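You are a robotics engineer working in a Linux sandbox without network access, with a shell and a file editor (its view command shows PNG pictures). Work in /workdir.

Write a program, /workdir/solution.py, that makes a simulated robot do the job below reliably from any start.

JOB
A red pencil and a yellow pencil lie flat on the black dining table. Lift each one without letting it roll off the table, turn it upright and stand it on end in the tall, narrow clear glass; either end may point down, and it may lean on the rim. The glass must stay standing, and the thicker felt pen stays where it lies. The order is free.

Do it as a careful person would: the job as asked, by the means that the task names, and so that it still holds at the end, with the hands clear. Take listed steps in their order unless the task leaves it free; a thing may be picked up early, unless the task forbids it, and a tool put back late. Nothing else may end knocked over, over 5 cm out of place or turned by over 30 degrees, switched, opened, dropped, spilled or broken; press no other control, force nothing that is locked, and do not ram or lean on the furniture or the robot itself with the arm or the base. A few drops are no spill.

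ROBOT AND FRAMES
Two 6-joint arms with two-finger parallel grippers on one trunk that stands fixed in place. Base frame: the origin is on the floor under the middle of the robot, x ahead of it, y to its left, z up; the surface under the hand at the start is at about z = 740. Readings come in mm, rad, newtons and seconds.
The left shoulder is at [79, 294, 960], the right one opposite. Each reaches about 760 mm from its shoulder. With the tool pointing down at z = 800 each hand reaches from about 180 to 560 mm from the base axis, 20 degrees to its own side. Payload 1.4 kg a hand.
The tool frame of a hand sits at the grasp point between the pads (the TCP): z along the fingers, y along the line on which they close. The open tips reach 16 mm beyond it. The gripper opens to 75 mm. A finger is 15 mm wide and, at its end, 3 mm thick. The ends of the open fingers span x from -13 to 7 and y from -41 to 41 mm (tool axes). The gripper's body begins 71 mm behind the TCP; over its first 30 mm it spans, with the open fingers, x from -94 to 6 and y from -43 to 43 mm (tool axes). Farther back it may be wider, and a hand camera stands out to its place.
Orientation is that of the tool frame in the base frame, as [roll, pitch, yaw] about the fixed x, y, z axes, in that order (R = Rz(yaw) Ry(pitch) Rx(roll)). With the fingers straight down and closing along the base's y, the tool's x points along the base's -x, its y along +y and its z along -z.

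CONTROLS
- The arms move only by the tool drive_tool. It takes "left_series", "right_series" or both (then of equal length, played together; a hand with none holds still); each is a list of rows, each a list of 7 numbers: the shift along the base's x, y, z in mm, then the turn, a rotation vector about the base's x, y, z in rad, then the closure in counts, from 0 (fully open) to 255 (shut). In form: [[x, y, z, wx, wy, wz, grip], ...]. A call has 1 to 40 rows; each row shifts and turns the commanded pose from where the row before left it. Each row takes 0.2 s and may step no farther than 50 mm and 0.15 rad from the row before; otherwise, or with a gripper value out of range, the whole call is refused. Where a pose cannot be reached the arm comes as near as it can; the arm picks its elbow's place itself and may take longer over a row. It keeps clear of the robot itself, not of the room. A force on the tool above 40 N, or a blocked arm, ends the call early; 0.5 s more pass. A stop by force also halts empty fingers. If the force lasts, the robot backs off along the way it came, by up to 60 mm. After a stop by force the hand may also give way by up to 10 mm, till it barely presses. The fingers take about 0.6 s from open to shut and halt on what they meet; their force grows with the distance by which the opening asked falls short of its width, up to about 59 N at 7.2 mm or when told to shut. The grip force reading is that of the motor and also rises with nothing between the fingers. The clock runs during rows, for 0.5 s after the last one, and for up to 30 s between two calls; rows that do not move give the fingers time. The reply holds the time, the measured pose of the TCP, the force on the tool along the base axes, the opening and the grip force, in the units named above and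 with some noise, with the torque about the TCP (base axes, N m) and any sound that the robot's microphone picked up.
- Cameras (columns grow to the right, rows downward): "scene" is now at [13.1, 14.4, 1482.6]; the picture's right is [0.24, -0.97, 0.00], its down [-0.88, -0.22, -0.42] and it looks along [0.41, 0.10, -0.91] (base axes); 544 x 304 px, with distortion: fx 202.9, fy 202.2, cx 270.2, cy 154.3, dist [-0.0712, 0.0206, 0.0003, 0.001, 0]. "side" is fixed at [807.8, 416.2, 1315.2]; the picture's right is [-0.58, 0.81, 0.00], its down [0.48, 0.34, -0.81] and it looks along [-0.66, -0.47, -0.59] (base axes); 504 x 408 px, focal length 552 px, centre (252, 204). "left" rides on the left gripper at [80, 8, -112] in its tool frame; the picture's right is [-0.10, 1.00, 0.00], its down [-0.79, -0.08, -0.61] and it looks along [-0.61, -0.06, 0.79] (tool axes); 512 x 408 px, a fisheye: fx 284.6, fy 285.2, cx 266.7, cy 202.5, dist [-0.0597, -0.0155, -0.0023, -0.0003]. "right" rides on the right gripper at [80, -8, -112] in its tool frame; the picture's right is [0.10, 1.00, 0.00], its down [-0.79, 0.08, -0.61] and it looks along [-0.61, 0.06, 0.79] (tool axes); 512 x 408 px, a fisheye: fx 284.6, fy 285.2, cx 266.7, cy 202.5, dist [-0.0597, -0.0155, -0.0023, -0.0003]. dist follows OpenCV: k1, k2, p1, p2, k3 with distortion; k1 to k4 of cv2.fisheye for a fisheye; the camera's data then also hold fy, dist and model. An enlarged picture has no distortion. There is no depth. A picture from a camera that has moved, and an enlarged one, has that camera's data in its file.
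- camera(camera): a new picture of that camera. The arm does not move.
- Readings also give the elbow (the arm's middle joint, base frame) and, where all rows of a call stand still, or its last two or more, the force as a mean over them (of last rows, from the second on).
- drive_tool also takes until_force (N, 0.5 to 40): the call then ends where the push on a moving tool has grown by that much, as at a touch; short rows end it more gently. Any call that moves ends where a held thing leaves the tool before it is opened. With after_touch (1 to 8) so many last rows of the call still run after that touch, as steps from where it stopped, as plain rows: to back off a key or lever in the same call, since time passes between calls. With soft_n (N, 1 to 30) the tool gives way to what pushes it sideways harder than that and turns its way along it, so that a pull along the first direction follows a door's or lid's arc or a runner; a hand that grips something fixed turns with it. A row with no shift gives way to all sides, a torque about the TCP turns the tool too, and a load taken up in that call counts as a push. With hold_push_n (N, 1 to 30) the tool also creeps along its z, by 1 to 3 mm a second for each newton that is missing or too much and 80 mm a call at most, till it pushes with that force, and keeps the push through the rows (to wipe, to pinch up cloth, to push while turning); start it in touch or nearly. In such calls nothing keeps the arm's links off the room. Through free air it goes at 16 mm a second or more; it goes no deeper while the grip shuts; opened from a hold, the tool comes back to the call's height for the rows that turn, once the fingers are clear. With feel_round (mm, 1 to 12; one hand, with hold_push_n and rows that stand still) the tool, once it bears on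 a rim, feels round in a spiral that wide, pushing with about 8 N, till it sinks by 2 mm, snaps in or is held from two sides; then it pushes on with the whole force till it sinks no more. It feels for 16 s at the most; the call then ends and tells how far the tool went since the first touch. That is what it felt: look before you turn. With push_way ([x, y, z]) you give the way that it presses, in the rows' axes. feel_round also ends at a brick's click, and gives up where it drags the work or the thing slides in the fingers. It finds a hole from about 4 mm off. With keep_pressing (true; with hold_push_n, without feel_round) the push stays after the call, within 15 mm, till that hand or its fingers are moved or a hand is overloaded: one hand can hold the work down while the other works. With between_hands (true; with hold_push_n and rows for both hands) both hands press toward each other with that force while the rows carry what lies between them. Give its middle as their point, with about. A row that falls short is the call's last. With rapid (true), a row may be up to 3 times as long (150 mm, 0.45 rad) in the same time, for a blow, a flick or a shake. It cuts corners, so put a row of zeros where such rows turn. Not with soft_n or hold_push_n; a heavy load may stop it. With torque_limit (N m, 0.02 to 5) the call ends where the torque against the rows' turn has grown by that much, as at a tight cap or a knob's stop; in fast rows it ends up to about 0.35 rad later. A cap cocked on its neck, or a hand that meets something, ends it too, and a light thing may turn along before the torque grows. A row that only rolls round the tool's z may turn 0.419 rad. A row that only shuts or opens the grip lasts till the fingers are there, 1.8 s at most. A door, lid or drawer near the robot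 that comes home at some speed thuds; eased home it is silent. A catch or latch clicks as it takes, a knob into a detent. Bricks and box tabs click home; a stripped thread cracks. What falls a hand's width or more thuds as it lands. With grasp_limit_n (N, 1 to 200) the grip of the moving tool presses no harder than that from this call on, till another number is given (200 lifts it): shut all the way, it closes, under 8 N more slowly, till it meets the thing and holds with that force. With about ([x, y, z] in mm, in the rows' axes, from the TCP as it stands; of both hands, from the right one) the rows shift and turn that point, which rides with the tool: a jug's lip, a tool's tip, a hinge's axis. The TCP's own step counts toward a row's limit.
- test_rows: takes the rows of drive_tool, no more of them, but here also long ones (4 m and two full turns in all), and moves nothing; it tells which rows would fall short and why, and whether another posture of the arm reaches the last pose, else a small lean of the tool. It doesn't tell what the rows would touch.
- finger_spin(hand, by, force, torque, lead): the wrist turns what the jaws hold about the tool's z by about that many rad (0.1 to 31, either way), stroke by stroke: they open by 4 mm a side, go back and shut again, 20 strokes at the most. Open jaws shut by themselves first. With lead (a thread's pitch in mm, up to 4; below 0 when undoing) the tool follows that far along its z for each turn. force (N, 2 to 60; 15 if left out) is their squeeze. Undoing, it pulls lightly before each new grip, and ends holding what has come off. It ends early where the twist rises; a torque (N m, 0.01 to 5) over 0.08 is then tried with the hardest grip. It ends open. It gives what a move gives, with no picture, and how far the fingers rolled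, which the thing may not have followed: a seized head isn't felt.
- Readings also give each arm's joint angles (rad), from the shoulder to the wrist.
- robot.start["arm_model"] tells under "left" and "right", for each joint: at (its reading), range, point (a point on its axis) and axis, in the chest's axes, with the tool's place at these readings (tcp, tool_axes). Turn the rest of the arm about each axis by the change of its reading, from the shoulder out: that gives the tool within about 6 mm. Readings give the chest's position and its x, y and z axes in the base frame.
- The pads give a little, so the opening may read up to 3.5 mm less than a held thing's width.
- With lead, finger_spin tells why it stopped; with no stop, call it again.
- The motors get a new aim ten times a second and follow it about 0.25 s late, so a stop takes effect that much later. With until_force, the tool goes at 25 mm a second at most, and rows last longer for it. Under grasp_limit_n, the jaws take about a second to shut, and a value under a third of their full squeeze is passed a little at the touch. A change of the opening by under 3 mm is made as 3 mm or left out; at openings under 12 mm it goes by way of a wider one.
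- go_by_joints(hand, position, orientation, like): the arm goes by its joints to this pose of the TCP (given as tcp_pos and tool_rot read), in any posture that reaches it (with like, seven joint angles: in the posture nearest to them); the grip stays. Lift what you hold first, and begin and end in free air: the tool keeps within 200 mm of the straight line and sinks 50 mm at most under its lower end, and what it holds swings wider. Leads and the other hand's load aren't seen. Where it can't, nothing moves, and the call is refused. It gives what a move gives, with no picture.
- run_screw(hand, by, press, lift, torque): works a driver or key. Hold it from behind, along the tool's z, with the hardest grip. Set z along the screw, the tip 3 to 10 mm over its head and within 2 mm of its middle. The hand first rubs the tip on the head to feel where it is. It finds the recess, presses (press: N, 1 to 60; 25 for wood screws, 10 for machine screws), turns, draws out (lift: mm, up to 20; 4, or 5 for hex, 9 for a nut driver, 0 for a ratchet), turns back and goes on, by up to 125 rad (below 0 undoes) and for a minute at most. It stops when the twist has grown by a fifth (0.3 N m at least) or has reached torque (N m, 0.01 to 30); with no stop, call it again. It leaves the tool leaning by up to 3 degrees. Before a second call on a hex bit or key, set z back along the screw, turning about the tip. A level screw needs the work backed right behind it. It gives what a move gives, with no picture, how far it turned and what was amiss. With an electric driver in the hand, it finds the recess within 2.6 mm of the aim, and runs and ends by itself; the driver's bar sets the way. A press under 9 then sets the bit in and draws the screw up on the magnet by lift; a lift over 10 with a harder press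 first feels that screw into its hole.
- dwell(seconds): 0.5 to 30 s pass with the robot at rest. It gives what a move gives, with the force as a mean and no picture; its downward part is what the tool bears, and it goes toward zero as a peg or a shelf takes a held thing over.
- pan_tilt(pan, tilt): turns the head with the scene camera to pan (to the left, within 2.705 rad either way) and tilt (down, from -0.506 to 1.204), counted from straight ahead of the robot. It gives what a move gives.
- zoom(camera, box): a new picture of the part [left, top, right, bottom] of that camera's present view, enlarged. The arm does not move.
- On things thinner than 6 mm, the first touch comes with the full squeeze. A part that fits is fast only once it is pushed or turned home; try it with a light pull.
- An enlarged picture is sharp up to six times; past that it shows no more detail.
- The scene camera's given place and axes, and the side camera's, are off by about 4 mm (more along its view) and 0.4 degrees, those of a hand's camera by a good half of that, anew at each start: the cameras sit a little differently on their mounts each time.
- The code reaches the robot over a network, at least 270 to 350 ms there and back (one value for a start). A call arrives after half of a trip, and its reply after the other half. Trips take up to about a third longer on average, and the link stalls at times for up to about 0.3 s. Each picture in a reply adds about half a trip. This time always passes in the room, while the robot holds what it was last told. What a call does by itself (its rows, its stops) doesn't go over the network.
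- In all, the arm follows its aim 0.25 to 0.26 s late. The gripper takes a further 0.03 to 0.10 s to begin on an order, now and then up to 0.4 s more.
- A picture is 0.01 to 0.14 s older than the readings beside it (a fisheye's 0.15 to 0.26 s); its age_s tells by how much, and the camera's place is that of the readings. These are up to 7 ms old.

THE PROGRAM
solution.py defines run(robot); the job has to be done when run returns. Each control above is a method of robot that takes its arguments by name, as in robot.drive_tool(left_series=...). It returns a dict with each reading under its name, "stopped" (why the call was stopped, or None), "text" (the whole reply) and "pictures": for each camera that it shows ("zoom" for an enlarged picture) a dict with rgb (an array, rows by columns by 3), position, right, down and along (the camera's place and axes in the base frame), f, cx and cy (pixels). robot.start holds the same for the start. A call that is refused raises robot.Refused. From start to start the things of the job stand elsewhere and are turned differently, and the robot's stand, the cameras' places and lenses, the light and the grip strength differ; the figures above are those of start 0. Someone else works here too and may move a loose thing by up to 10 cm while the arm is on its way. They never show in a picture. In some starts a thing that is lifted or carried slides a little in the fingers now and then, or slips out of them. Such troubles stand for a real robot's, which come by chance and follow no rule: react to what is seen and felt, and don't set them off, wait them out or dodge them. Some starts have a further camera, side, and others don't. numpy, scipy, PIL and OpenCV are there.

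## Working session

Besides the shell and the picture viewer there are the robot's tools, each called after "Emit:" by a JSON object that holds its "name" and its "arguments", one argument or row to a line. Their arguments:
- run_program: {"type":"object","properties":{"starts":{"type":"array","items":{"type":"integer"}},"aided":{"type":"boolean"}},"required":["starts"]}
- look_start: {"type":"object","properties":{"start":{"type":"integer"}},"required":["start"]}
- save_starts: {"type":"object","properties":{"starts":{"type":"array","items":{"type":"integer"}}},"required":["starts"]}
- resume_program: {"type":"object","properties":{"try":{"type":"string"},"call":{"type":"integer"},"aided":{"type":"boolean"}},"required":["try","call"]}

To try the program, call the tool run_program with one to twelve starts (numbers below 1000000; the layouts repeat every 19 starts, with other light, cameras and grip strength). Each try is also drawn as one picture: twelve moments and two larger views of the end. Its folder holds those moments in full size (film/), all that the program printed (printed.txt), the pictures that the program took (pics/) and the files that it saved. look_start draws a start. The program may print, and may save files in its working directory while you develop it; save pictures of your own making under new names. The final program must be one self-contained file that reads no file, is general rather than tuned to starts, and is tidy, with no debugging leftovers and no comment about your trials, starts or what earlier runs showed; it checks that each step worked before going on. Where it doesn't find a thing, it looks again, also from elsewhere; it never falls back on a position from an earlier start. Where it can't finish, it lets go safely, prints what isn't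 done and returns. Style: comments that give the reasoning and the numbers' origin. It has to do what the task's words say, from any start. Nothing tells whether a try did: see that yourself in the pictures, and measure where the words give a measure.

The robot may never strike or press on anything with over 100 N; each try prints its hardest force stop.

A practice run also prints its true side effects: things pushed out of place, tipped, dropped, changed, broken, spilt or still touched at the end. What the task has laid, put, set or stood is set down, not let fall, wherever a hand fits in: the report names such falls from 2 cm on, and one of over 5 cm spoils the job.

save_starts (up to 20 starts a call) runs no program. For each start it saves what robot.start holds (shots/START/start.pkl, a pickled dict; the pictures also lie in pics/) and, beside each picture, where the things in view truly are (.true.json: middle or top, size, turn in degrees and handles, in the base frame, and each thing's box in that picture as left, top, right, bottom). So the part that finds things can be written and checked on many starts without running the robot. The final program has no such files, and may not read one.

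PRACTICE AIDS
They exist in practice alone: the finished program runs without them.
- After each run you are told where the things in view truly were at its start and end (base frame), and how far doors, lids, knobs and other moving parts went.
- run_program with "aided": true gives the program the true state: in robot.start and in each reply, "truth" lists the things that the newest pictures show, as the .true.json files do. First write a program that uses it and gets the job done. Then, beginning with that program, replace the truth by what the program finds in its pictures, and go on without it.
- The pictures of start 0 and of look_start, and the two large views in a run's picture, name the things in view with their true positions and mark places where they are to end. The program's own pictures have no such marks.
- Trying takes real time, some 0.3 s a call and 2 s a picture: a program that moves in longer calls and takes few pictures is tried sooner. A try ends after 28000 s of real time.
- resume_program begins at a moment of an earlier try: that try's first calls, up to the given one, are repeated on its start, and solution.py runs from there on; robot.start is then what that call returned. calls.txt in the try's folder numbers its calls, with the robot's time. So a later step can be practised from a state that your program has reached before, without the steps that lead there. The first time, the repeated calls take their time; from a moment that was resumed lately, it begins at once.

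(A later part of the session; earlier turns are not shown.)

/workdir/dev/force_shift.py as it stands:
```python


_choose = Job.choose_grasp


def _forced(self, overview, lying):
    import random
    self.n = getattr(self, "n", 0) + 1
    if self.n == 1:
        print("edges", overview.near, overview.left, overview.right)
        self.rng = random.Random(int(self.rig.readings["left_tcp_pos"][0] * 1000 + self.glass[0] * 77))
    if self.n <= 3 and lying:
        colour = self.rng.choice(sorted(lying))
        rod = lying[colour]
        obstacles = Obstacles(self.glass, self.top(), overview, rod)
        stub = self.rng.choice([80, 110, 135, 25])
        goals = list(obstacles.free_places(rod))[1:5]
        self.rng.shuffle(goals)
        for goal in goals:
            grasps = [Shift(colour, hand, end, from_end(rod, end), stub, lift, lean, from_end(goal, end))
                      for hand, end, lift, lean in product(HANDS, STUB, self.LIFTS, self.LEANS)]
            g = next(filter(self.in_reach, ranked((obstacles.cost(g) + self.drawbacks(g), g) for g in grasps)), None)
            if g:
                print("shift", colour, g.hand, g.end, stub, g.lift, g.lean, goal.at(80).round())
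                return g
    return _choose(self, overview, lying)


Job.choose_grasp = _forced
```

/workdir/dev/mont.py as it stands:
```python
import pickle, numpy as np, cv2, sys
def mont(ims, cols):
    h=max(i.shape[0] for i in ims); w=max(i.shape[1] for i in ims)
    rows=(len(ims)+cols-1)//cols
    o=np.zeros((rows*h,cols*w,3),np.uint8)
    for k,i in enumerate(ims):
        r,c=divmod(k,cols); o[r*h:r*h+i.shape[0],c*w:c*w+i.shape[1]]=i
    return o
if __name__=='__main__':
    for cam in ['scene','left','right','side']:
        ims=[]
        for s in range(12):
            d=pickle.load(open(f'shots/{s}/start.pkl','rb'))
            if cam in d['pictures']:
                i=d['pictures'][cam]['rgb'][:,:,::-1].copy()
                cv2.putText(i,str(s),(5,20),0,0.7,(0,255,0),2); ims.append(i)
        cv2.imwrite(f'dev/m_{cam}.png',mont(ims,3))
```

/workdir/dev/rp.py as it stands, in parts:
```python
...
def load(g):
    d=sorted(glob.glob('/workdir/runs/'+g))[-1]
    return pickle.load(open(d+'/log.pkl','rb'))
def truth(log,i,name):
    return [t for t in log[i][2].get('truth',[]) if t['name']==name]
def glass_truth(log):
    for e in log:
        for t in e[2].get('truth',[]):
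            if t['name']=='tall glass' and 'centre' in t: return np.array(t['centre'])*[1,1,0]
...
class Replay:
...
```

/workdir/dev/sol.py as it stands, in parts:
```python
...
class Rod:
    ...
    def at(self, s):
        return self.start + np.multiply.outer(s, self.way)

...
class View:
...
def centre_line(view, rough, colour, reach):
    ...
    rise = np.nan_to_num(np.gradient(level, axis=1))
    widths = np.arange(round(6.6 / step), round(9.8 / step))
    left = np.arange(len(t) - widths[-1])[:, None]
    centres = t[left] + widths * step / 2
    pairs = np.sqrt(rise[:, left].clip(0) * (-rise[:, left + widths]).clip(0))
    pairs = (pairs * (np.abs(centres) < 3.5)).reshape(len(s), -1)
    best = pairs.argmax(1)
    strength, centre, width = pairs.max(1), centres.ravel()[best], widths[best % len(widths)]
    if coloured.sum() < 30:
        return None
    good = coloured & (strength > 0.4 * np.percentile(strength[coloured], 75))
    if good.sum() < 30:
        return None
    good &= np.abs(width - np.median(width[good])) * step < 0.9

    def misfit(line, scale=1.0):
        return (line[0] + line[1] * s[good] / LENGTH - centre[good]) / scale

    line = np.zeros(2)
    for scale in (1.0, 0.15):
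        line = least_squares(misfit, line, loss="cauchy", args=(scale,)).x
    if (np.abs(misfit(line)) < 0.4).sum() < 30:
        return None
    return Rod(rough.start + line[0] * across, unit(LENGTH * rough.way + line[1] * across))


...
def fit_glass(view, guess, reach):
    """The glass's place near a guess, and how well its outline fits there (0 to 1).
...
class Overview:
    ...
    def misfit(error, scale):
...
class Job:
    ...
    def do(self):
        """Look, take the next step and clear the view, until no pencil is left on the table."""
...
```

Emit:
{"name": "run_program", "arguments": {
  "starts": [160,161,162,163,164,165,166,167,168,169,170,171],
  "aided": true
}}

```text
start 160: the program ran to its end; ended at 237 s after 148 calls; force stops 0; side effects: none; picture: runs/017_start160/film.png
truly, at the start (base frame, mm): coloured pencil middle [370.0, 165.0, 744.0], turned -90.0 degrees; tall glass top [444.0, 21.0, 749.0], turned 92.0 degrees; coloured pencil middle [370.0, -175.0, 744.0], turned -90.0 degrees; tall glass middle [444.0, 21.0, 810.0], turned 92.0 degrees; felt pen middle [540.0, -155.0, 746.0], turned -90.0 degrees; backpack middle [500.0, 389.0, 622.0]
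truly, at the end (base frame, mm): coloured pencil middle [461.0, 16.0, 829.0], turned 162.0 degrees; tall glass top [444.0, 21.0, 749.0], turned 92.0 degrees; coloured pencil middle [449.0, 34.0, 828.0], turned 48.0 degrees; tall glass middle [444.0, 21.0, 810.0], turned 92.0 degrees; felt pen middle [540.0, -155.0, 746.0], turned -90.0 degrees; backpack middle [500.0, 389.0, 622.0]
red pencil: it is no longer where it was
Both pencils stand in the glass.

start 161: the program ran to its end; ended at 212 s after 132 calls; force stops 0; side effects: none; picture: runs/017_start161/film.png
truly, at the start (base frame, mm): coloured pencil middle [420.0, 115.0, 744.0], turned -90.0 degrees; tall glass top [478.0, -33.0, 749.0], turned 3.0 degrees; coloured pencil middle [420.0, -225.0, 744.0], turned -90.0 degrees; tall glass middle [478.0, -33.0, 810.0], turned 3.0 degrees; felt pen middle [590.0, -205.0, 746.0], turned -90.0 degrees; backpack middle [550.0, 339.0, 622.0]
truly, at the end (base frame, mm): coloured pencil middle [493.0, -42.0, 829.0], turned 148.0 degrees; tall glass top [478.0, -33.0, 749.0], turned 3.0 degrees; coloured pencil middle [488.0, -25.0, 828.0], turned 5.0 degrees; tall glass middle [478.0, -33.0, 810.0], turned 3.0 degrees; felt pen middle [590.0, -205.0, 746.0], turned -90.0 degrees
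Both pencils stand in the glass.

start 162: the program ran to its end; ended at 200 s after 129 calls; force stops 0; side effects: none; picture: runs/017_start162/film.png
truly, at the start (base frame, mm): coloured pencil middle [470.0, 165.0, 744.0], turned -90.0 degrees; tall glass top [512.0, 19.0, 749.0], turned -88.0 degrees; coloured pencil middle [470.0, -175.0, 744.0], turned -90.0 degrees; tall glass middle [512.0, 19.0, 810.0], turned -88.0 degrees; felt pen middle [640.0, -155.0, 746.0], turned -90.0 degrees
truly, at the end (base frame, mm): coloured pencil middle [526.0, 9.0, 829.0], turned 141.0 degrees; tall glass top [512.0, 19.0, 749.0], turned -87.0 degrees; coloured pencil middle [518.0, 32.0, 828.0], turned 27.0 degrees; tall glass middle [512.0, 19.0, 810.0], turned -87.0 degrees; felt pen middle [640.0, -155.0, 746.0], turned -90.0 degrees
Both pencils stand in the glass.

start 163: the program ran to its end; ended at 224 s after 140 calls; force stops 0; side effects: none; picture: runs/017_start163/film.png
truly, at the start (base frame, mm): coloured pencil middle [420.0, 165.0, 744.0], turned -90.0 degrees; tall glass top [486.0, 18.0, 749.0], turned -89.0 degrees; coloured pencil middle [420.0, -175.0, 744.0], turned -90.0 degrees; tall glass middle [486.0, 18.0, 810.0], turned -89.0 degrees; felt pen middle [590.0, -155.0, 746.0], turned -90.0 degrees
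truly, at the end (base frame, mm): coloured pencil middle [503.0, 12.0, 829.0], turned 155.0 degrees; tall glass top [486.0, 18.0, 749.0], turned -88.0 degrees; coloured pencil middle [493.0, 31.0, 829.0], turned 40.0 degrees; tall glass middle [486.0, 18.0, 810.0], turned -88.0 degrees; felt pen middle [590.0, -155.0, 746.0], turned -90.0 degrees
Both pencils stand in the glass.

start 164: the program ran to its end; ended at 200 s after 130 calls; force stops 0; side effects: none; picture: runs/017_start164/film.png
truly, at the start (base frame, mm): coloured pencil middle [420.0, 215.0, 744.0], turned -90.0 degrees; tall glass top [567.0, 72.0, 749.0], turned -90.0 degrees; coloured pencil middle [420.0, -125.0, 744.0], turned -90.0 degrees; tall glass middle [567.0, 72.0, 810.0], turned -90.0 degrees; felt pen middle [590.0, -105.0, 746.0], turned -90.0 degrees
truly, at the end (base frame, mm): coloured pencil middle [575.0, 60.0, 827.0], turned 159.0 degrees; tall glass top [567.0, 72.0, 749.0], turned -90.0 degrees; coloured pencil middle [580.0, 82.0, 828.0], turned -142.0 degrees; tall glass middle [567.0, 72.0, 810.0], turned -90.0 degrees; felt pen middle [590.0, -105.0, 746.0], turned -90.0 degrees
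Both pencils stand in the glass.

start 165: the program ran to its end; ended at 221 s after 148 calls; force stops 0; side effects: none; picture: runs/017_start165/film.png
truly, at the start (base frame, mm): coloured pencil middle [420.0, 165.0, 744.0], turned -90.0 degrees; tall glass top [562.0, 19.0, 749.0], turned -176.0 degrees; coloured pencil middle [420.0, -175.0, 744.0], turned -90.0 degrees; tall glass middle [562.0, 19.0, 810.0], turned -176.0 degrees; felt pen middle [590.0, -155.0, 746.0], turned -90.0 degrees
truly, at the end (base frame, mm): coloured pencil middle [568.0, 11.0, 827.0], turned 138.0 degrees; tall glass top [562.0, 19.0, 749.0], turned -177.0 degrees; coloured pencil middle [578.0, 27.0, 829.0], turned -149.0 degrees; felt pen middle [590.0, -155.0, 746.0], turned -90.0 degrees; tall glass middle [562.0, 19.0, 810.0], turned -177.0 degrees
yellow pencil: it is no longer where it was
Both pencils stand in the glass.

start 166: the program ran to its end; ended at 291 s after 190 calls; force stops 0; side effects: none; picture: runs/017_start166/film.png
truly, at the start (base frame, mm): coloured pencil middle [420.0, 165.0, 744.0], turned -90.0 degrees; tall glass top [432.0, 21.0, 749.0], turned -177.0 degrees; coloured pencil middle [420.0, -175.0, 744.0], turned -90.0 degrees; tall glass middle [432.0, 21.0, 810.0], turned -177.0 degrees; felt pen middle [590.0, -155.0, 746.0], turned -90.0 degrees
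truly, at the end (base frame, mm): coloured pencil middle [436.0, 7.0, 828.0], turned 121.0 degrees; tall glass top [432.0, 21.0, 749.0], turned -177.0 degrees; coloured pencil middle [448.0, 30.0, 829.0], turned 37.0 degrees; tall glass middle [432.0, 21.0, 810.0], turned -177.0 degrees; felt pen middle [590.0, -155.0, 746.0], turned -90.0 degrees
red pencil: it is no longer where it was
Both pencils stand in the glass.

start 167: the program ran to its end; ended at 218 s after 135 calls; force stops 0; side effects: none; picture: runs/017_start167/film.png
truly, at the start (base frame, mm): coloured pencil middle [470.0, 165.0, 744.0], turned -90.0 degrees; tall glass top [540.0, -5.0, 749.0], turned -90.0 degrees; coloured pencil middle [470.0, -175.0, 744.0], turned -90.0 degrees; tall glass middle [540.0, -5.0, 810.0], turned -90.0 degrees
truly, at the end (base frame, mm): coloured pencil middle [555.0, -13.0, 829.0], turned 157.0 degrees; tall glass top [540.0, -5.0, 749.0], turned -90.0 degrees; coloured pencil middle [553.0, -1.0, 828.0], turned -11.0 degrees; tall glass middle [540.0, -5.0, 810.0], turned -90.0 degrees; felt pen middle [640.0, -155.0, 746.0], turned -90.0 degrees
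Both pencils stand in the glass.

start 168: the program ran to its end; ended at 203 s after 127 calls; force stops 0; side effects: none; picture: runs/017_start168/film.png
truly, at the start (base frame, mm): coloured pencil middle [420.0, 165.0, 744.0], turned -90.0 degrees; tall glass top [490.0, -5.0, 749.0], turned -90.0 degrees; coloured pencil middle [420.0, -175.0, 744.0], turned -90.0 degrees; tall glass middle [490.0, -5.0, 810.0], turned -90.0 degrees; felt pen middle [590.0, -155.0, 746.0], turned -90.0 degrees
truly, at the end (base frame, mm): coloured pencil middle [505.0, -13.0, 829.0], turned 161.0 degrees; tall glass top [490.0, -5.0, 749.0], turned -90.0 degrees; coloured pencil middle [500.0, 4.0, 828.0], turned 14.0 degrees; tall glass middle [490.0, -5.0, 810.0], turned -90.0 degrees; felt pen middle [590.0, -155.0, 746.0], turned -90.0 degrees
Both pencils stand in the glass.

start 169: the program ran to its end; ended at 230 s after 147 calls; force stops 0; side effects: none; picture: runs/017_start169/film.png
truly, at the start (base frame, mm): coloured pencil middle [470.0, 165.0, 744.0], turned -90.0 degrees; tall glass top [540.0, -5.0, 749.0], turned -90.0 degrees; coloured pencil middle [470.0, -175.0, 744.0], turned -90.0 degrees; tall glass middle [540.0, -5.0, 810.0], turned -90.0 degrees; felt pen middle [640.0, -155.0, 746.0], turned -90.0 degrees
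truly, at the end (base frame, mm): coloured pencil middle [546.0, -16.0, 828.0], turned -34.0 degrees; tall glass top [540.0, -5.0, 749.0], turned -91.0 degrees; coloured pencil middle [554.0, 5.0, 829.0], turned 36.0 degrees; tall glass middle [540.0, -5.0, 810.0], turned -91.0 degrees; felt pen middle [640.0, -155.0, 746.0], turned -90.0 degrees
red pencil: it is no longer where it was
Both pencils stand in the glass.

start 170: the program ran to its end; ended at 202 s after 128 calls; force stops 0; side effects: none; picture: runs/017_start170/film.png
truly, at the start (base frame, mm): coloured pencil middle [420.0, 165.0, 744.0], turned -90.0 degrees; tall glass top [490.0, -5.0, 749.0], turned -90.0 degrees; coloured pencil middle [420.0, -175.0, 744.0], turned -90.0 degrees; tall glass middle [490.0, -5.0, 810.0], turned -90.0 degrees; felt pen middle [590.0, -155.0, 746.0], turned -90.0 degrees
truly, at the end (base frame, mm): coloured pencil middle [506.0, -12.0, 829.0], turned 158.0 degrees; tall glass top [490.0, -5.0, 749.0], turned -90.0 degrees; coloured pencil middle [497.0, 8.0, 828.0], turned 30.0 degrees; tall glass middle [490.0, -5.0, 810.0], turned -90.0 degrees; felt pen middle [590.0, -155.0, 746.0], turned -90.0 degrees
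Both pencils stand in the glass.

start 171: the program ran to its end; ended at 219 s after 142 calls; force stops 0; side effects: none; picture: runs/017_start171/film.png
truly, at the start (base frame, mm): coloured pencil middle [370.0, 215.0, 744.0], turned -90.0 degrees; tall glass top [411.0, 73.0, 749.0], turned 2.0 degrees; coloured pencil middle [370.0, -125.0, 744.0], turned -90.0 degrees; tall glass middle [411.0, 73.0, 810.0], turned 2.0 degrees; felt pen middle [540.0, -105.0, 746.0], turned -90.0 degrees
truly, at the end (base frame, mm): coloured pencil middle [427.0, 69.0, 829.0], turned 163.0 degrees; tall glass top [411.0, 73.0, 749.0], turned 2.0 degrees; coloured pencil middle [414.0, 86.0, 828.0], turned 54.0 degrees; tall glass middle [411.0, 73.0, 810.0], turned 2.0 degrees; felt pen middle [540.0, -105.0, 746.0], turned -90.0 degrees
Both pencils stand in the glass.
```

```bash
cd /workdir && python dev/tr.py '017_start166' 0 200 30 | grep -v touch_table | cut -c1-150
```

```text
0 star  
1 driv park l n1 g0 p[ 258.2  463.6 1010.6] lag[0. 0. 0.] w75.0 F[ 0.7 -0.4  1.3] 
2 driv park l n6 g0 p[ 297.2  302.  1000.6] lag[-2.8  2.   0.6] w75.0 F[-4.1  1.2 -2.3] 
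3 go_b park 
4 driv park r n1 g0 p[ 307.  -129.5  962.4] lag[0.1 0.  0. ] w75.0 F[-0.8 -0.2 -0.6] 
5 driv park r n6 g0 p[ 298.9 -300.8  994.8] lag[-1.1 -0.8 -5.2] w75.0 F[ 0.   1.  -2.1] 
6 go_b park 
8 zoom calibrate.find_glass.overviews [420 165 744]y-90t0 [ 420 -175  744]y-90t0
9 zoom calibrate.find_glass [420 165 744]y-90t0 [ 420 -175  744]y-90t0
11 zoom calibrate [420 165 744]y-90t0 [ 420 -175  744]y-90t0
13 zoom calibrate [420 165 744]y-90t0 [ 420 -175  744]y-90t0
14 zoom calibrate.look_at_glass [420 165 744]y-90t0 [ 420 -175  744]y-90t0
16 zoom calibrate.look_at_glass [420 165 744]y-90t0 [ 420 -175  744]y-90t0
17 zoom take_stock.look_at_glass [420 165 744]y-90t0 [ 420 -175  744]y-90t0
19 zoom take_stock.look_at_glass [420 165 744]y-90t0 [ 420 -175  744]y-90t0
21 zoom take_stock.overviews [420 165 744]y-90t0 [ 420 -175  744]y-90t0
22 zoom take_stock.on_table [420 165 744]y-90t0 [ 420 -175  744]y-90t0
23 zoom take_stock.on_table [420 165 744]y-90t0 [ 420 -175  744]y-90t0
24 test choose_grasp.in_reach.reaches every row is in reach
25 driv pick l n17 g170 p[425.  235.9 831.7] lag[3.3 1.8 4.7] w25.2 F[-0.8  1.7  1.5] 
26 came pick.sight_lying [420 165 744]y-90t0 [ 420 -175  744]y-90t0
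27 driv pick.steer l n5 g170 p[420.5 232.6 784.8] lag[2.6 2.1 4.5] w25.2 F[-0.3  1.3  1.8] 
28 came pick.sight_lying [497 106 744]y-94t0 [ 420 -175  744]y-90t0
29 driv let_go l n3 g170 p[420.4 232.5 784.7] lag[2.5 2.  4.4] w25.2 F[-0.8 -0.1  0.6] 
30 driv park l n3 g170 p[416.6 232.  862.3] lag[-1.3  1.5 -4.7] w25.2 F[ 0.4  0.4 -3.1] 
31 driv park l n14 g170 p[302.6 299.4 998.7] lag[ 2.6 -0.6 -1.3] w25.2 F[4.7 0.5 2.5] 
32 go_b park 
34 zoom take_stock.look_at_glass [497 106 744]y-94t0 [ 420 -175  744]y-90t0
36 zoom take_stock.look_at_glass [497 106 744]y-94t0 [ 420 -175  744]y-90t0
38 zoom take_stock.overviews [497 106 744]y-94t0 [ 420 -175  744]y-90t0
39 zoom take_stock.on_table [497 106 744]y-94t0 [ 420 -175  744]y-90t0
40 zoom take_stock.on_table [497 106 744]y-94t0 [ 420 -175  744]y-90t0
41 test choose_grasp.in_reach.reaches every row is in reach
42 driv pick r n17 g170 p[ 422.8 -236.9  830.9] lag[ 2.4 -2.6  3.9] w25.2 F[-0.4 -0.4  2.4] 
43 came pick.sight_lying [497 106 744]y-94t0 [ 420 -175  744]y-90t0
44 driv pick.steer r n5 g170 p[ 415.6 -232.2  784.8] lag[ 2.7 -1.9  3.7] w25.2 F[ 2.7 -0.6  1.6] 
45 came pick.sight_lying [497 106 744]y-94t0 [ 420 -175  744]y-90t0
56 came pick.sight_lying [497 106 744]y-94t0 [ 420 -175  744]y-90t0
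57 driv pick r n5 g255 p[ 415.9 -229.1  751.2] lag[ 3.8 -1.3  6.8] w6.7 F[-0.7 -0.7  4.1] 
58 driv pick r n6 g255 p[ 412.1 -229.8  792. ] lag[-3.7 -0.1 -5. ] w6.7 F[-0.4  0.2 -2. ] 
59 driv pick r n31 g255 p[345.7 -73.  939.3] lag[-0.8  1.7  0.4] w6.7 F[3.2 1.9 0.5] 
61 zoom stand.hover.sight_held [497 106 744]y-94t0 [348 -62 882]y-96t94
63 zoom stand.hover.sight_held [497 106 744]y-94t0 [347 -62 882]y-96t94
64 driv stand.hover.rise r n7 g255 p[ 346.9  -75.1 1060.6] lag[ 0.4 -0.4 -5.5] w6.7 F[-1.3  0.3 -2.7] 
65 driv stand.hover r n8 g255 p[ 445.3   18.9 1066.4] lag[-1.6 -2.9 -0.7] w6.7 F[-2.4 -3.1 -2.4] 
66 driv stand.hover.steer r n4 g255 p[ 447.9   23.9 1046.2] lag[-0.7 -0.8  4.5] w6.7 F[0.9 0.7 3.3] 
67 zoom stand.hover.sight_held [497 106 744]y-94t0 [449  28 984]y22t85
69 zoom stand.hover.sight_held [497 106 744]y-94t0 [449  28 984]y22t84
70 driv stand.insert.lower.steer r n4 g255 p[ 443.3   24.  1026. ] lag[-0.9 -0.5  1.7] w6.7 F[0.2 0.4 1.7] 
71 driv stand.insert.lower.steer r n4 g255 p[ 443.8   24.4 1012.7] lag[-0.4 -0.   4.9] w6.7 F[-0.1 -0.1  2. ] 
72 driv stand.insert.lower.steer r n4 g255 p[443.5  24.5 992. ] lag[-0.2  0.6  3.8] w6.7 F[0.5 1.4 1.7] 
73 zoom stand.insert.sight_held [497 106 744]y-94t0 [446  28 930]y28t85
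75 zoom stand.insert.sight_held [497 106 744]y-94t0 [446  28 930]y28t85
76 driv stand.insert.lower.steer r n4 g255 p[443.2  24.7 973.4] lag[-1.   0.9  3.9] w6.7 F[-0.5  0.3  2.4] 
77 driv stand.insert.lower.steer r n4 g255 p[443.9  24.6 955.6] lag[-1.1  1.2  4.9] w6.7 F[-0.5 -0.1  1.7] 
78 driv stand.insert.lower.steer r n4 g255 p[444.8  25.  936.1] lag[-0.2  1.9  4.6] w6.7 F[-0.8  0.4  1.2] 
79 driv stand.insert.lower.steer r n4 g255 p[443.9  24.6 917.1] lag[-0.2  2.2  4.6] w6.7 F[0.  0.6 1.9] 
80 zoom stand.insert.sight_held [497 106 744]y-94t0 [444  28 855]y27t84
82 zoom stand.insert.sight_held [497 106 744]y-94t0 [444  27 855]y27t84
83 driv stand.insert.lower.steer r n4 g255 p[444.7  22.6 898.6] lag[-1.  1.  4.] w6.7 F[-1.1  0.3  1.3] 
84 driv stand.insert.lower.steer r n3 g255 p[446.6  24.6 890.6] lag[0.4 2.  5.9] w6.7 F[-0.6  0.1  2.6] 
85 driv stand r n4 g180 p[445.8  24.7 890.1] lag[-0.4  2.1  5.4] w21.6 F[-0.1  0.1  2. ] 
86 driv stand r n9 g180 p[406.6  -4.8 921.9] lag[ 1.4  1.6 -0.1] w21.6 F[ 2.9  1.3 -0.9] 
87 driv park r n2 g180 p[403.3  -6.9 949.2] lag[-1.9 -0.5 -5.8] w21.6 F[ 2.9  1.6 -2.5] 
88 driv park r n11 g180 p[ 296.2 -296.2  998.8] lag[-3.8  3.8 -1.2] w21.6 F[-3.8  0.2 -2.2] 
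89 go_b park 
90 zoom take_stock.look_at_glass [497 106 744]y-94t0 [448  30 829]y37t83
92 zoom take_stock.look_at_glass [497 106 744]y-94t0 [448  30 829]y37t83
94 zoom take_stock.overviews [497 106 744]y-94t0 [448  30 829]y37t83
95 zoom take_stock.on_table [497 106 744]y-94t0 [448  30 829]y37t83
96 test choose_grasp.in_reach.reaches left hand would fall short: ro
97 test choose_grasp.shifts.fair.in_reach.reaches every row is in reach
98 test choose_grasp.shifts.fair.in_reach.reaches every row is in reach
99 test choose_grasp.shifts.fair.in_reach.reaches every row is in reach
100 test choose_grasp.shifts.in_reach.reaches every row is in reach
101 test choose_grasp.in_reach.reaches every row is in reach
102 driv pick l n17 g170 p[504.  174.4 834. ] lag[1.1 2.3 7.3] w25.2 F[-0.9  0.3  0.5] 
103 came pick.sight_lying [497 106 744]y-94t0 [448  30 829]y37t83
104 driv pick.steer l n6 g170 p[507.8 167.6 783.9] lag[1.4 3.3 6.6] w25.2 F[-2.9  1.3  0.8] 
105 came pick.sight_lying [497 106 744]y-94t0 [448  30 829]y37t83
113 came pick.sight_lying [497 106 744]y-94t0 [448  30 829]y37t83
114 driv pick l n5 g255 p[510.8 163.9 759.7] lag[7.6 0.9 9.6] w6.4 F[0.5 0.7 3.6] 
115 driv pick l n5 g255 p[499.7 167.7 787.6] lag[-3.9  2.9 -9.1] w6.4 F[ 2.  -0.2 -2.6] 
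116 driv pick l n4 g255 p[497.3 218.4 789.1] lag[-2.7  0.2 -7.6] w6.4 F[ 5.7 -1.3 -2.5] 
117 driv let_go.lay_down l n3 g255 p[501.1 217.6 786.5] lag[ 1.1 -0.6  1.8] w6.4 F[ 2.5 -0.7  0.5] 
126 driv let_go l n3 g170 p[495.2 218.2 759.6] lag[-3.7 -0.7  7.8] w25.5 F[-5.   0.1  2. ] 
127 driv park l n4 g170 p[496.2 218.  858.4] lag[-2.7 -0.9 -8.3] w25.5 F[ 6.  -0.1 -1. ] 
128 driv park l n14 g170 p[301.1 299.2 999.5] lag[ 1.1 -0.8 -0.5] w25.5 F[ 4.6 -0.9  2.5] 
129 go_b park 
131 zoom take_stock.look_at_glass [500 155 744]y-90t0 [448  30 829]y37t83
133 zoom take_stock.look_at_glass [500 155 744]y-90t0 [448  30 829]y37t83
135 zoom take_stock.overviews [500 155 744]y-90t0 [448  30 829]y37t83
136 zoom take_stock.on_table [500 155 744]y-90t0 [448  30 829]y37t83
137 test choose_grasp.in_reach.reaches every row is in reach
138 driv pick l n17 g170 p[504.9 228.3 832.5] lag[2.7 4.2 5.5] w25.5 F[1.9 0.2 1.7] 
139 came pick.sight_lying [500 155 744]y-90t0 [448  30 829]y37t83
140 driv pick.steer l n5 g170 p[500.9 221.3 784.8] lag[1.4 3.5 5.3] w25.5 F[-0.1  1.1  1.9] 
141 came pick.sight_lying [500 155 744]y-90t0 [448  30 829]y37t83
149 came pick.sight_lying [500 155 744]y-90t0 [448  30 829]y37t83
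150 driv pick l n5 g255 p[501.6 219.4 756.9] lag[3.  3.  5.1] w6.7 F[-2.8  0.2  2. ] 
151 driv pick l n5 g255 p[495.2 220.3 790.9] lag[-3.6  0.7 -6.1] w6.7 F[ 2.6  0.5 -2.9] 
152 driv pick l n31 g255 p[362.2 128.6 950.5] lag[-1.4 -0.   0.8] w6.7 F[ 0.2 -1.1  1.4] 
154 zoom stand.hover.sight_held [369 118 872]y-162t90 [448  30 829]y37t83
156 zoom stand.hover.sight_held [369 118 872]y-163t90 [448  30 829]y37t83
157 driv stand.hover.rise l n9 g255 p[ 363.2  129.7 1105.2] lag[-0.4  1.1 -6.9] w5.9 F[-0.5 -0.9 -4. ] 
158 driv stand.hover l n8 g255 p[ 419.8   21.6 1109.1] lag[-3.1  3.1 -3.5] w5.9 F[-3.3  2.8 -2.5] 
159 driv stand.hover.steer l n3 g255 p[ 424.1   17.9 1093.3] lag[-1.9  2.6  3.3] w5.9 F[-0.1  0.9  1.8] 
160 zoom stand.hover.sight_held [ 434   16 1011]y109t85 [448  30 829]y37t83
162 zoom stand.hover.sight_held [ 433   16 1011]y109t85 [448  30 829]y37t83
163 driv stand.insert.lower.steer l n4 g255 p[ 424.5   15.9 1075.6] lag[-0.7  1.6  1.6] w5.9 F[ 1.7 -0.6  2.9] 
164 driv stand.insert.lower.steer l n3 g255 p[ 423.3   17.3 1061.5] lag[-0.4  2.1  3.3] w5.9 F[0.3 0.  2.3] 
165 driv stand.insert.lower.steer l n4 g255 p[ 421.6   15.6 1045.3] lag[-1.9  0.8  3.5] w5.9 F[-0.9 -0.3  2.2] 
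166 driv stand.insert.lower.steer l n4 g255 p[ 422.2   15.7 1028.9] lag[-2.7 -0.3  3.5] w5.9 F[-0.2 -0.6  1.8] 
167 driv stand.insert.lower.steer l n4 g255 p[ 424.2   17.4 1011.6] lag[-1.6  0.3  2.8] w5.9 F[-1.2 -0.1  2.9] 
168 zoom stand.insert.sight_held [432  13 930]y129t86 [448  30 829]y37t83
170 zoom stand.insert.sight_held [432  13 930]y129t86 [448  30 829]y37t83
171 driv stand.insert.lower.steer l n4 g255 p[423.6  17.5 992.4] lag[-0.3  0.2  2.6] w5.9 F[-1.1 -0.2  2.5] 
172 driv stand.insert.lower.steer l n4 g255 p[422.4  17.6 972.8] lag[-0.2  0.1  2. ] w5.9 F[-0.5  0.3  2.9] 
173 driv stand.insert.lower.steer l n4 g255 p[422.1  17.4 956.2] lag[-0.3 -0.1  4.1] w5.9 F[-0.5 -0.3  2.6] 
174 driv stand.insert.lower.steer l n3 g255 p[422.   17.6 945.1] lag[-0.6 -0.2  3.4] w5.9 F[-1.1 -0.3  2. ] 
175 driv stand.insert.lower.steer l n3 g255 p[421.4  17.6 935.1] lag[-1.4 -0.2  3.1] w5.9 F[-0.8 -0.5  2.2] 
176 zoom stand.insert.sight_held [431  13 853]y122t87 [448  30 829]y37t83
178 zoom stand.insert.sight_held [430  13 853]y123t87 [448  30 829]y37t83
179 driv stand.insert.lower.steer l n3 g255 p[421.4  17.  921.8] lag[-0.6  0.2  2.8] w5.9 F[0.4 1.1 2.3] 
180 driv stand.insert.lower.steer l n3 g255 p[420.8  17.4 911.5] lag[-0.1  0.9  2.4] w5.9 F[-0.1 -0.4  2.4] 
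181 driv stand l n4 g180 p[420.5  17.4 911.1] lag[-0.4  0.9  2. ] w21.8 F[-1.2  0.3  1.5] 
182 driv stand l n9 g180 p[392.7  58.8 938.9] lag[ 0.2 -1.8 -1.7] w21.8 F[ 2.9 -2.8 -1.4] 
183 driv park l n1 g180 p[389.5  61.7 946.6] lag[-3.   1.1 -8.4] w21.8 F[-0.7 -1.2 -2.7] 
184 driv park l n14 g180 p[296.8 298.  997.2] lag[-3.2 -2.  -2.8] w21.8 F[-4.  -1.8 -2.9] 
185 go_b park 
186 zoom take_stock.look_at_glass [436   7 828]y121t81 [448  30 829]y37t83
188 zoom take_stock.look_at_glass [436   7 828]y121t81 [448  30 829]y37t83
190 zoom take_stock.overviews [436   7 828]y121t81 [448  30 829]y37t83
```

```bash
cd /workdir/dev && cat rp.py && cat t25.py && ls /workdir/runs | tail -40 && du -sh /workdir/runs && df -h /workdir | tail -1
```

```text
"""helpers for new-format logs"""
import sys,glob,pickle,numpy as np,importlib
sys.path.insert(0,'/workdir/dev')
import sol
from sol import *
np.set_printoptions(precision=2,suppress=True,linewidth=200)
def load(g):
    d=sorted(glob.glob('/workdir/runs/'+g))[-1]
    return pickle.load(open(d+'/log.pkl','rb'))
def truth(log,i,name):
    return [t for t in log[i][2].get('truth',[]) if t['name']==name]
def glass_truth(log):
    for e in log:
        for t in e[2].get('truth',[]):
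            if t['name']=='tall glass' and 'centre' in t: return np.array(t['centre'])*[1,1,0]
def pic(log,i):
    return list(log[i][2]['pictures'].values())[0]
def mount_of(log):
    idx=[i for i,e in enumerate(log) if e[0]=='zoom']
    a=[i for i in idx if 'overviews' in log[i][3]][0]
    b=[i for i in idx if log[i][3][-3:-1]==['calibrate','look_twice'] or [x for x in log[i][3] if x not in('<listcomp>','look','look_twice','do','_run')]==['calibrate']][:2]
    return fit_mount([View(pic(log,i)) for i in [a]+b],glass_truth(log))
class End(Exception): pass
class Replay:
    class Refused(Exception): pass
    def __init__(s,log): s.log=log; s.start=log[0][2]; s.i=0
    def __getattr__(s,name):
        def call(**kw):
            if name=='pan_tilt' and s.log[min(s.i+1,len(s.log)-1)][0]!=name: 
                return next(e[2] for e in s.log[s.i::-1] if 'left_tcp_pos' in e[2])
            s.i+=1
            while s.i<len(s.log) and s.log[s.i][0]=='pan_tilt' and name!='pan_tilt': s.i+=1
            if s.i>=len(s.log) or s.log[s.i][0]!=name: raise End(f'{s.i} {name}')
            r=s.log[s.i][2]
            if 'refused' in r: raise s.Refused(r['refused'])
            return r
        return call
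from rp import *
import sol
log=load(sys.argv[1]); R=Replay(log); 
if len(sys.argv)>2: exec(open('force_shift.py').read(),sol.__dict__)
job=Job(R)
sl=Job.sight_lying
def spy(s,g,z=LYING_Z):
    sl(s,g,z); tcp,ax=s.rig.pose(g.hand); off=tcp+ax@PINCH-g.rod.at(g.stub)
    print(R.i,g.colour,g.end,'at',g.rod.at(g.stub),'along %.1f across %.1f up %.1f'%(off@g.rod.way,np.cross(off,g.rod.way)[2],off[2]))
Job.sight_lying=spy
try: job.do()
except End as e: print('end',e)
012_start140
012_start143
012_start144
012_start145
012_start146
012_start147
013_start140
014_start130
014_start133
014_start137
014_start139
014_start140
014_start143
015_start138
015_start145
015_start147
016_start148
016_start149
016_start150
016_start151
016_start152
016_start153
016_start154
016_start155
016_start156
016_start157
016_start158
016_start159
017_start160
017_start161
017_start162
017_start163
017_start164
017_start165
017_start166
017_start167
017_start168
017_start169
017_start170
017_start171
3.8G	/workdir/runs
/dev/vda        252G  5.3G   76G   7% /
```

```bash
cd /workdir/dev && cat > t30.py <<'EOF'
"""replay: glass scores in every follow_glass, held-pencil error vs truth"""
from rp import *
import sol,os
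sol.print=lambda *a:None
rows=[]
for d in sorted(glob.glob('/workdir/runs/'+sys.argv[1])):
    log=pickle.load(open(d+'/log.pkl','rb')); R=Replay(log); g=glass_truth(log)
    job=Job(R); out=[]
    def fg(s,views,reach=14):
        (a,sa),(b,sb)=(fit_glass(v,s.glass,reach) for v in views)
        ok=not(min(sa,sb)<0.3 or np.linalg.norm(a-b)>3)
        if ok: s.glass=(a+b)/2
        if reach==6: out.append('%.2f/%.1f%s'%(min(sa,sb),np.linalg.norm(a-b),'' if ok else '!'))
        return ok
    Job.follow_glass=fg
    sh=Job.__dict__.get('_sh') or Job.sight_held; Job._sh=sh
    errs=[]
    def spy(s,held,reach):
        views,rod=sh(s,held,reach)
        if rod is None: errs.append('None'); return views,rod
        ts=truth(log,R.i,'coloured pencil')
        c=rod.at(80)-s.glass
        e=min((c-(np.array(t['centre'])-g) for t in ts),key=np.linalg.norm)
        errs.append('%.0f,%.0f'%(np.hypot(*e[:2]),e[2])); return views,rod
    Job.sight_held=spy
    try: job.do()
    except End as e: out.append('end '+str(e))
    print(os.path.basename(d),' '.join(out),'|',' '.join(errs),flush=True)
EOF
(timeout 560 python t30.py '016_*' > o1.txt 2>&1 &  timeout 560 python t30.py '017_*' > o2.txt 2>&1; wait); cat o1.txt o2.txt
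```

```text
016_start148 0.71/0.3 0.60/0.4 0.66/0.2 0.61/0.3 | 1,-1 1,-1 0,-1 1,0 0,1 0,-0 0,1 0,1
016_start149 0.71/0.6 0.71/0.6 0.66/0.6 0.55/1.1 | 1,-0 4,4 2,0 1,-2 1,-3 1,0 2,0 2,1
016_start150 0.69/0.2 0.68/0.2 0.64/0.4 0.57/1.0 | 3,4 2,-4 None 2,-3 3,-5 4,-6 1,-1 1,2 1,0 2,1
016_start151 0.73/0.2 0.68/0.6 0.66/0.2 0.49/0.8 | 0,-1 1,-2 1,-0 1,-2 2,-4 1,-1 0,-0 1,-1
016_start152 0.70/0.3 0.65/0.0 0.66/0.2 0.58/1.0 | 0,0 1,-0 1,1 1,-0 2,-3 0,2 1,3 0,2
016_start153 0.62/0.4 0.61/0.3 0.59/0.4 0.49/0.6 | 1,0 2,1 2,1 1,0 0,1 1,0 1,1 1,1 1,0
016_start154 0.74/0.4 0.75/0.4 0.69/0.4 0.55/0.4 | 1,-1 1,-1 1,-1 0,-1 2,-2 0,-1 1,-1 0,0
016_start155 0.56/0.4 0.58/0.4 0.53/0.4 0.41/1.5 | 3,-1 1,-2 1,-2 1,-3 4,-2 0,-2 0,-2 1,-2
016_start156 0.80/0.4 0.78/0.0 0.72/0.3 0.50/0.2 | 0,-1 1,-1 0,-1 1,-3 1,-3 0,-2 1,-1 1,-1
016_start157 0.77/0.2 0.78/0.4 0.70/0.4 0.56/0.6 | 1,1 1,-1 0,-1 2,-3 2,-4 1,-2 1,-2 0,1
016_start158 0.63/0.6 0.65/0.9 0.58/0.4 0.53/0.7 | 2,1 1,-0 1,1 1,-0 1,1 1,-2 5,-3 2,-2 1,1 1,1
016_start159 0.73/0.6 0.68/0.2 0.66/0.3 0.57/0.2 | 0,-1 1,-0 2,-3 1,-2 2,-2 0,0 1,-1 1,0 1,-3
017_start160 0.74/0.4 0.73/0.4 0.66/0.6 0.52/1.0 | 1,0 2,1 1,1 1,-2 2,-3 1,1 1,-1 1,-0
017_start161 0.73/0.2 0.74/0.4 0.69/0.4 0.59/0.4 | 2,-1 1,-1 1,-1 0,-3 1,-4 0,-2 1,-2 0,-0
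017_start162 0.76/0.4 0.75/0.4 0.68/0.6 0.54/1.0 | 1,0 1,-1 1,0 1,-2 2,-3 1,-0 1,-1 1,1
017_start163 0.70/1.0 0.70/1.0 0.68/0.8 0.51/1.0 | 2,-0 1,-0 1,1 1,-0 2,1 1,-3 1,1 1,1 2,1 0,-2
017_start164 0.66/0.6 0.66/0.2 0.55/1.1 0.52/0.3 | 1,-4 0,-2 1,-1 0,-0 0,0 1,-1 2,-0 1,-2
017_start165 0.54/0.4 0.52/0.3 0.47/0.6 0.44/0.2 | 0,-3 1,1 2,1 1,1 0,0 2,0 1,1 1,-5
017_start166 0.66/0.6 0.55/0.9 0.59/0.6 0.56/0.6 | 1,-0 2,3 2,1 2,2 2,3 3,4 3,3 0,-1
017_start167 0.65/0.2 0.64/0.2 0.61/0.4 0.46/0.6 | 0,-0 2,1 1,-1 1,-2 1,-2 1,0 2,1 2,1 0,-3
017_start168 0.74/0.0 0.75/0.2 0.67/0.3 0.51/0.7 | 1,-1 2,-1 1,-2 2,-5 1,-4 2,-2 0,0 1,-1
017_start169 0.71/0.6 0.58/0.3 0.63/0.2 0.57/0.0 | 1,-3 1,0 2,1 2,-0 1,0 2,1 1,1 1,1
017_start170 0.74/0.4 0.76/0.2 0.69/0.3 0.53/0.4 | 0,-0 2,1 2,-1 1,-2 0,-3 2,0 1,-0 2,-6
017_start171 0.68/0.6 0.66/0.4 0.63/0.4 0.54/0.3 | 1,1 2,0 2,2 1,-4 0,-0 2,2 1,2 1,1
```

```bash
cd /workdir && python dev/tr.py '016_start150' 20 80 30 | grep -v touch_table | cut -c1-150; cat dev/show.py
```

```text
21 zoom take_stock.overviews [470 165 744]y-90t0 [ 470 -175  744]y-90t0
22 zoom take_stock.on_table [470 165 744]y-90t0 [ 470 -175  744]y-90t0
23 zoom take_stock.on_table [470 165 744]y-90t0 [ 470 -175  744]y-90t0
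24 test choose_grasp.in_reach.reaches every row is in reach
25 driv pick l n17 g170 p[470.6 237.6 832.7] lag[1.9 2.6 5.7] w24.5 F[-0.4  1.   2.6] 
26 came pick.sight_lying [470 165 744]y-90t0 [ 470 -175  744]y-90t0
27 driv pick.steer l n5 g170 p[471.2 234.4 785.4] lag[2.2 2.8 6.1] w24.5 F[0.8 0.9 1.6] 
28 came pick.sight_lying [470 165 744]y-90t0 [ 470 -175  744]y-90t0
37 came pick.sight_lying [470 165 744]y-90t0 [ 470 -175  744]y-90t0
38 driv pick l n5 g255 p[473.9 232.8 757. ] lag[6.3 1.9 9. ] w6.5 F[-3.   0.   3.4] 
39 driv pick l n6 g255 p[464.7 233.6 790.3] lag[-4.5  1.  -6.7] w6.5 F[-0.8  0.1 -2.5] 
40 driv pick l n31 g255 p[474.7 106.9 951.8] lag[-0.9 -0.8  3. ] w6.5 F[ 0.3 -0.6  2. ] 
42 zoom stand.hover.sight_held [480  97 877]y148t88 [ 470 -175  744]y-90t0
44 zoom stand.hover.sight_held [480  97 877]y148t88 [ 470 -175  744]y-90t0
45 driv stand.hover.rise l n7 g255 p[ 474.8  108.4 1071. ] lag[-0.8  0.7 -8.7] w6.5 F[-1.4 -0.9 -3.4] 
46 driv stand.hover l n8 g255 p[ 552.7    2.1 1081.8] lag[-0.9  2.6  2.3] w6.5 F[-6.   2.5 -1.9] 
47 driv stand.hover.steer l n4 g255 p[ 553.9    0.2 1058.4] lag[-0.7  3.3  7.1] w6.5 F[0.2 0.6 1.9] 
48 zoom stand.hover.sight_held [557  -5 982]y152t85 [ 470 -175  744]y-90t0
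50 zoom stand.hover.sight_held [557  -5 982]y152t85 [ 470 -175  744]y-90t0
51 driv stand.hover.rise l n2 g255 p[ 553.3    0.3 1089.6] lag[-1.3  3.4  1.7] w6.5 F[-7.5  3.2 -4.6] 
52 driv stand.hover l n2 g255 p[ 547.8   -3.5 1078.8] lag[ 1.7  1.4 -9.2] w6.5 F[ 6.  -2.1  1.1] 
53 driv stand.hover.steer l n3 g255 p[ 546.4   -5.  1064.7] lag[ 2.   1.3 -6.5] w6.5 F[ 5.  -1.7  1.1] 
54 zoom stand.hover.sight_held [551 -10 988]y153t86 [ 470 -175  744]y-90t0
56 zoom stand.hover.sight_held [550 -10 987]y153t86 [ 470 -175  744]y-90t0
57 driv stand.hover l n2 g255 p[ 546.4   -5.  1083.9] lag[  2.    1.3 -12.3] w6.5 F[-0.2  0.8 -3.4] 
58 zoom stand.hover.sight_held [ 551  -11 1006]y153t86 [ 470 -175  744]y-90t0
60 zoom stand.hover.sight_held [ 551  -11 1007]y153t86 [ 470 -175  744]y-90t0
61 driv stand.insert.lower.steer l n4 g255 p[ 546.    -4.9 1071. ] lag[ 2.6  0.8 -7.8] w6.5 F[ 5.5 -2.2  1. ] 
62 driv stand.insert.lower.steer l n4 g255 p[ 543.7   -3.8 1056.9] lag[ 0.8  1.4 -3.2] w6.5 F[ 4.  -1.2  1.2] 
63 driv stand.insert.lower.steer l n3 g255 p[ 544.2   -4.8 1050.8] lag[-0.4  0.9  4.7] w6.5 F[1.3 0.  2. ] 
64 driv stand.insert.lower.steer l n4 g255 p[ 544.5   -4.4 1034.8] lag[-1.4  0.9  6.6] w6.5 F[ 4.3 -1.8  1.5] 
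65 driv stand.insert.lower.steer l n4 g255 p[ 545.3   -5.2 1016.3] lag[-1.5  0.1  8. ] w6.5 F[-0.3  0.   2.7] 
66 zoom stand.insert.sight_held [549 -11 940]y153t86 [ 470 -175  744]y-90t0
68 zoom stand.insert.sight_held [549 -11 940]y153t86 [ 470 -175  744]y-90t0
69 driv stand.insert.lower.steer l n4 g255 p[545.1  -5.3 995.8] lag[-2.4 -1.   7.1] w6.5 F[ 2.3 -0.6  1.6] 
70 driv stand.insert.lower.steer l n4 g255 p[547.   -4.4 976.1] lag[-1.2 -1.2  6.8] w6.5 F[ 0.6 -0.1  2.7] 
71 driv stand.insert.lower.steer l n4 g255 p[546.   -4.  957.4] lag[-1.  -1.   7.3] w6.5 F[-0.2 -0.3  2.3] 
72 driv stand.insert.lower.steer l n4 g255 p[546.6  -4.1 937.9] lag[-0.3 -0.8  7.6] w6.5 F[-0.1 -0.9  2.8] 
73 zoom stand.insert.sight_held [549 -11 862]y157t86 [ 470 -175  744]y-90t0
75 zoom stand.insert.sight_held [549 -11 860]y157t86 [ 470 -175  744]y-90t0
76 driv stand.insert.lower.steer l n3 g255 p[545.5  -3.4 921.8] lag[-0.4 -1.   7.3] w6.5 F[0.4 1.  2.1] 
77 driv stand.insert.lower.steer l n3 g255 p[545.5  -4.  910.1] lag[-0.2 -2.1  6.6] w6.5 F[ 0.2 -0.5  2.3] 
78 driv stand l n4 g180 p[545.5  -3.9 909.9] lag[-0.2 -2.   6.4] w21.7 F[-1.1  0.5  1.5] 
79 driv stand l n9 g180 p[521.7  43.  933.1] lag[ 1.2 -1.3 -1.4] w21.7 F[ 5.4 -2.  -2.1] 
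import sys,pickle,cv2,glob,numpy as np
sys.path.insert(0,'dev')
from mont import mont
d=glob.glob('/workdir/runs/'+sys.argv[1])[-1]
log=pickle.load(open(d+'/log.pkl','rb'))
cols=int(sys.argv[3]) if len(sys.argv)>3 else 3
ims=[]
for i in eval(sys.argv[2]):
    if i>=len(log): break
    e=log[i]
    for c,p in e[2].get('pictures',{}).items():
        im=p['rgb'][:,:,::-1].copy(); cv2.putText(im,f'{i} {c} {e[3][1:3]}',(5,15),0,0.5,(0,255,0),1); ims.append(im)
cv2.imwrite('dev/t.png',mont(ims,cols))
```

```bash
cd /workdir && python dev/show.py '016_start150' "[48,50,54,56,58,60]" 2
```

```text
(no output)
```

View /workdir/dev/t.png

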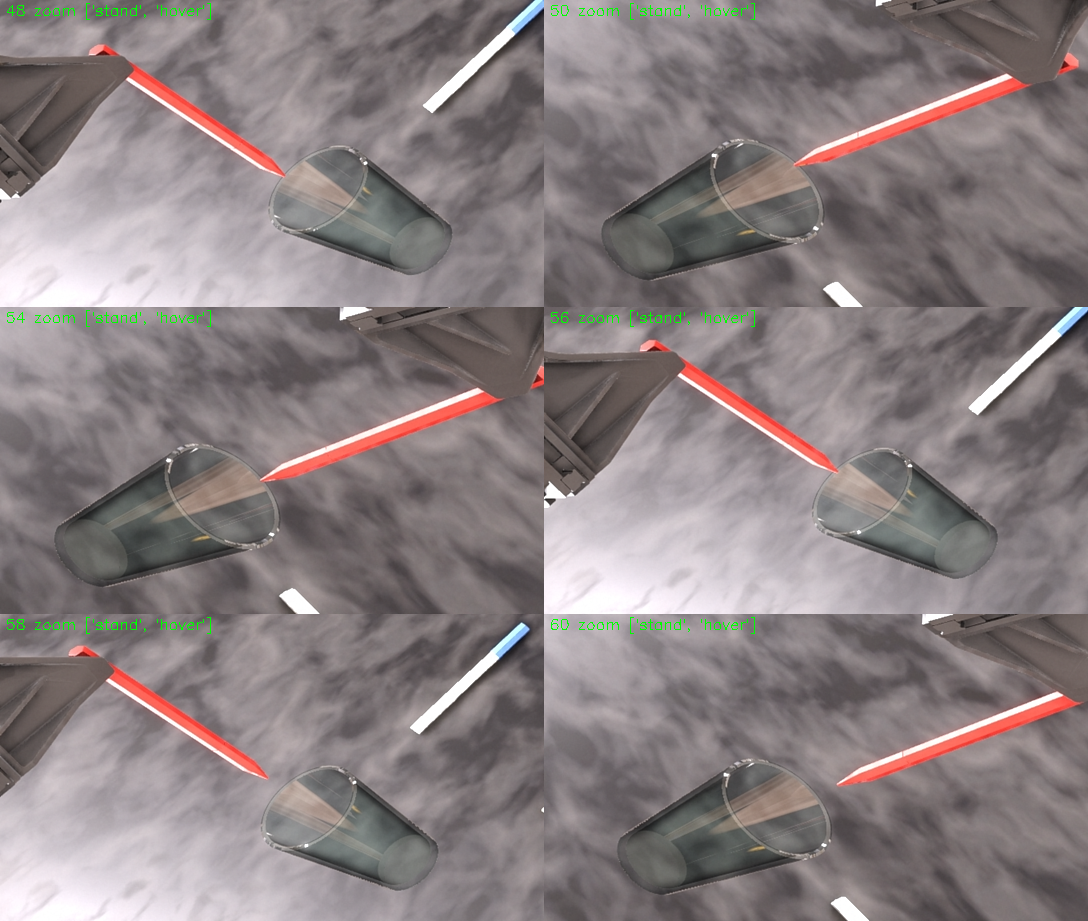

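```bash
cd /workdir/dev && cat > t31.py <<'EOF'
from rp import *
import sol,inspect
log=load(sys.argv[1]); R=Replay(log); job=Job(R); want=eval(sys.argv[2])
src=inspect.getsource(sol.centre_line)
src=src.replace("    if coloured.sum() < 30:","    DBG.update(locals())\n    if coloured.sum() < 30:").replace("    if (np.abs(misfit(line)) < 0.4).sum() < 30:","    DBG.update(locals())\n    if (np.abs(misfit(line)) < 0.4).sum() < 30:")
sol.DBG={}; exec(src,sol.__dict__); cl=sol.centre_line
ims=[]
def spy(view,rough,colour,reach):
    sol.DBG.clear(); r=cl(view,rough,colour,reach); D=sol.DBG
    if R.i in want:
        print(R.i,colour,r is not None,'coloured',D['coloured'].sum(),'good',D.get('good',np.zeros(1)).sum(), D.get('line'), 'inl',(np.abs(D['misfit'](D['line']))<0.4).sum() if 'line' in D else None)
        im=np.nan_to_num(D['rgb'][:,:len(D['t'])]).astype(np.uint8)[:,:,::-1]
        im=cv2.resize(im,None,fx=2,fy=3,interpolation=cv2.INTER_NEAREST)
        for k in range(len(D['s'])):
            for sg in(-1,1):
                x=int(((D['centre'][k]+sg*D['width'][k]*0.1)+12)/0.2*2)
                cv2.circle(im,(x,k*3+1),1,(0,255,0) if 'good' in D and D['good'][k] else (255,0,0),-1)
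        ims.append(im)
    return r
sol.centre_line=spy
try: job.do()
except End as e: print('end',e)
h=max(i.shape[0] for i in ims)
cv2.imwrite('t.png',np.hstack([np.pad(i,((0,h-i.shape[0]),(0,4),(0,0))) for i in ims]))
EOF
python t31.py 016_start150 "[50,56,60]"
```

```text
50 red True coloured 152 good 131 [-0.1   0.01] inl 124
50 red True coloured 148 good 74 [-1.84  0.21] inl 74
56 red False coloured 146 good 9 [-1.9   1.19] inl 9
60 red True coloured 153 good 127 [ 1.01 -1.34] inl 120
60 red True coloured 137 good 67 [-0.16 -1.17] inl 67
yellow pencil: it is no longer where it was
```

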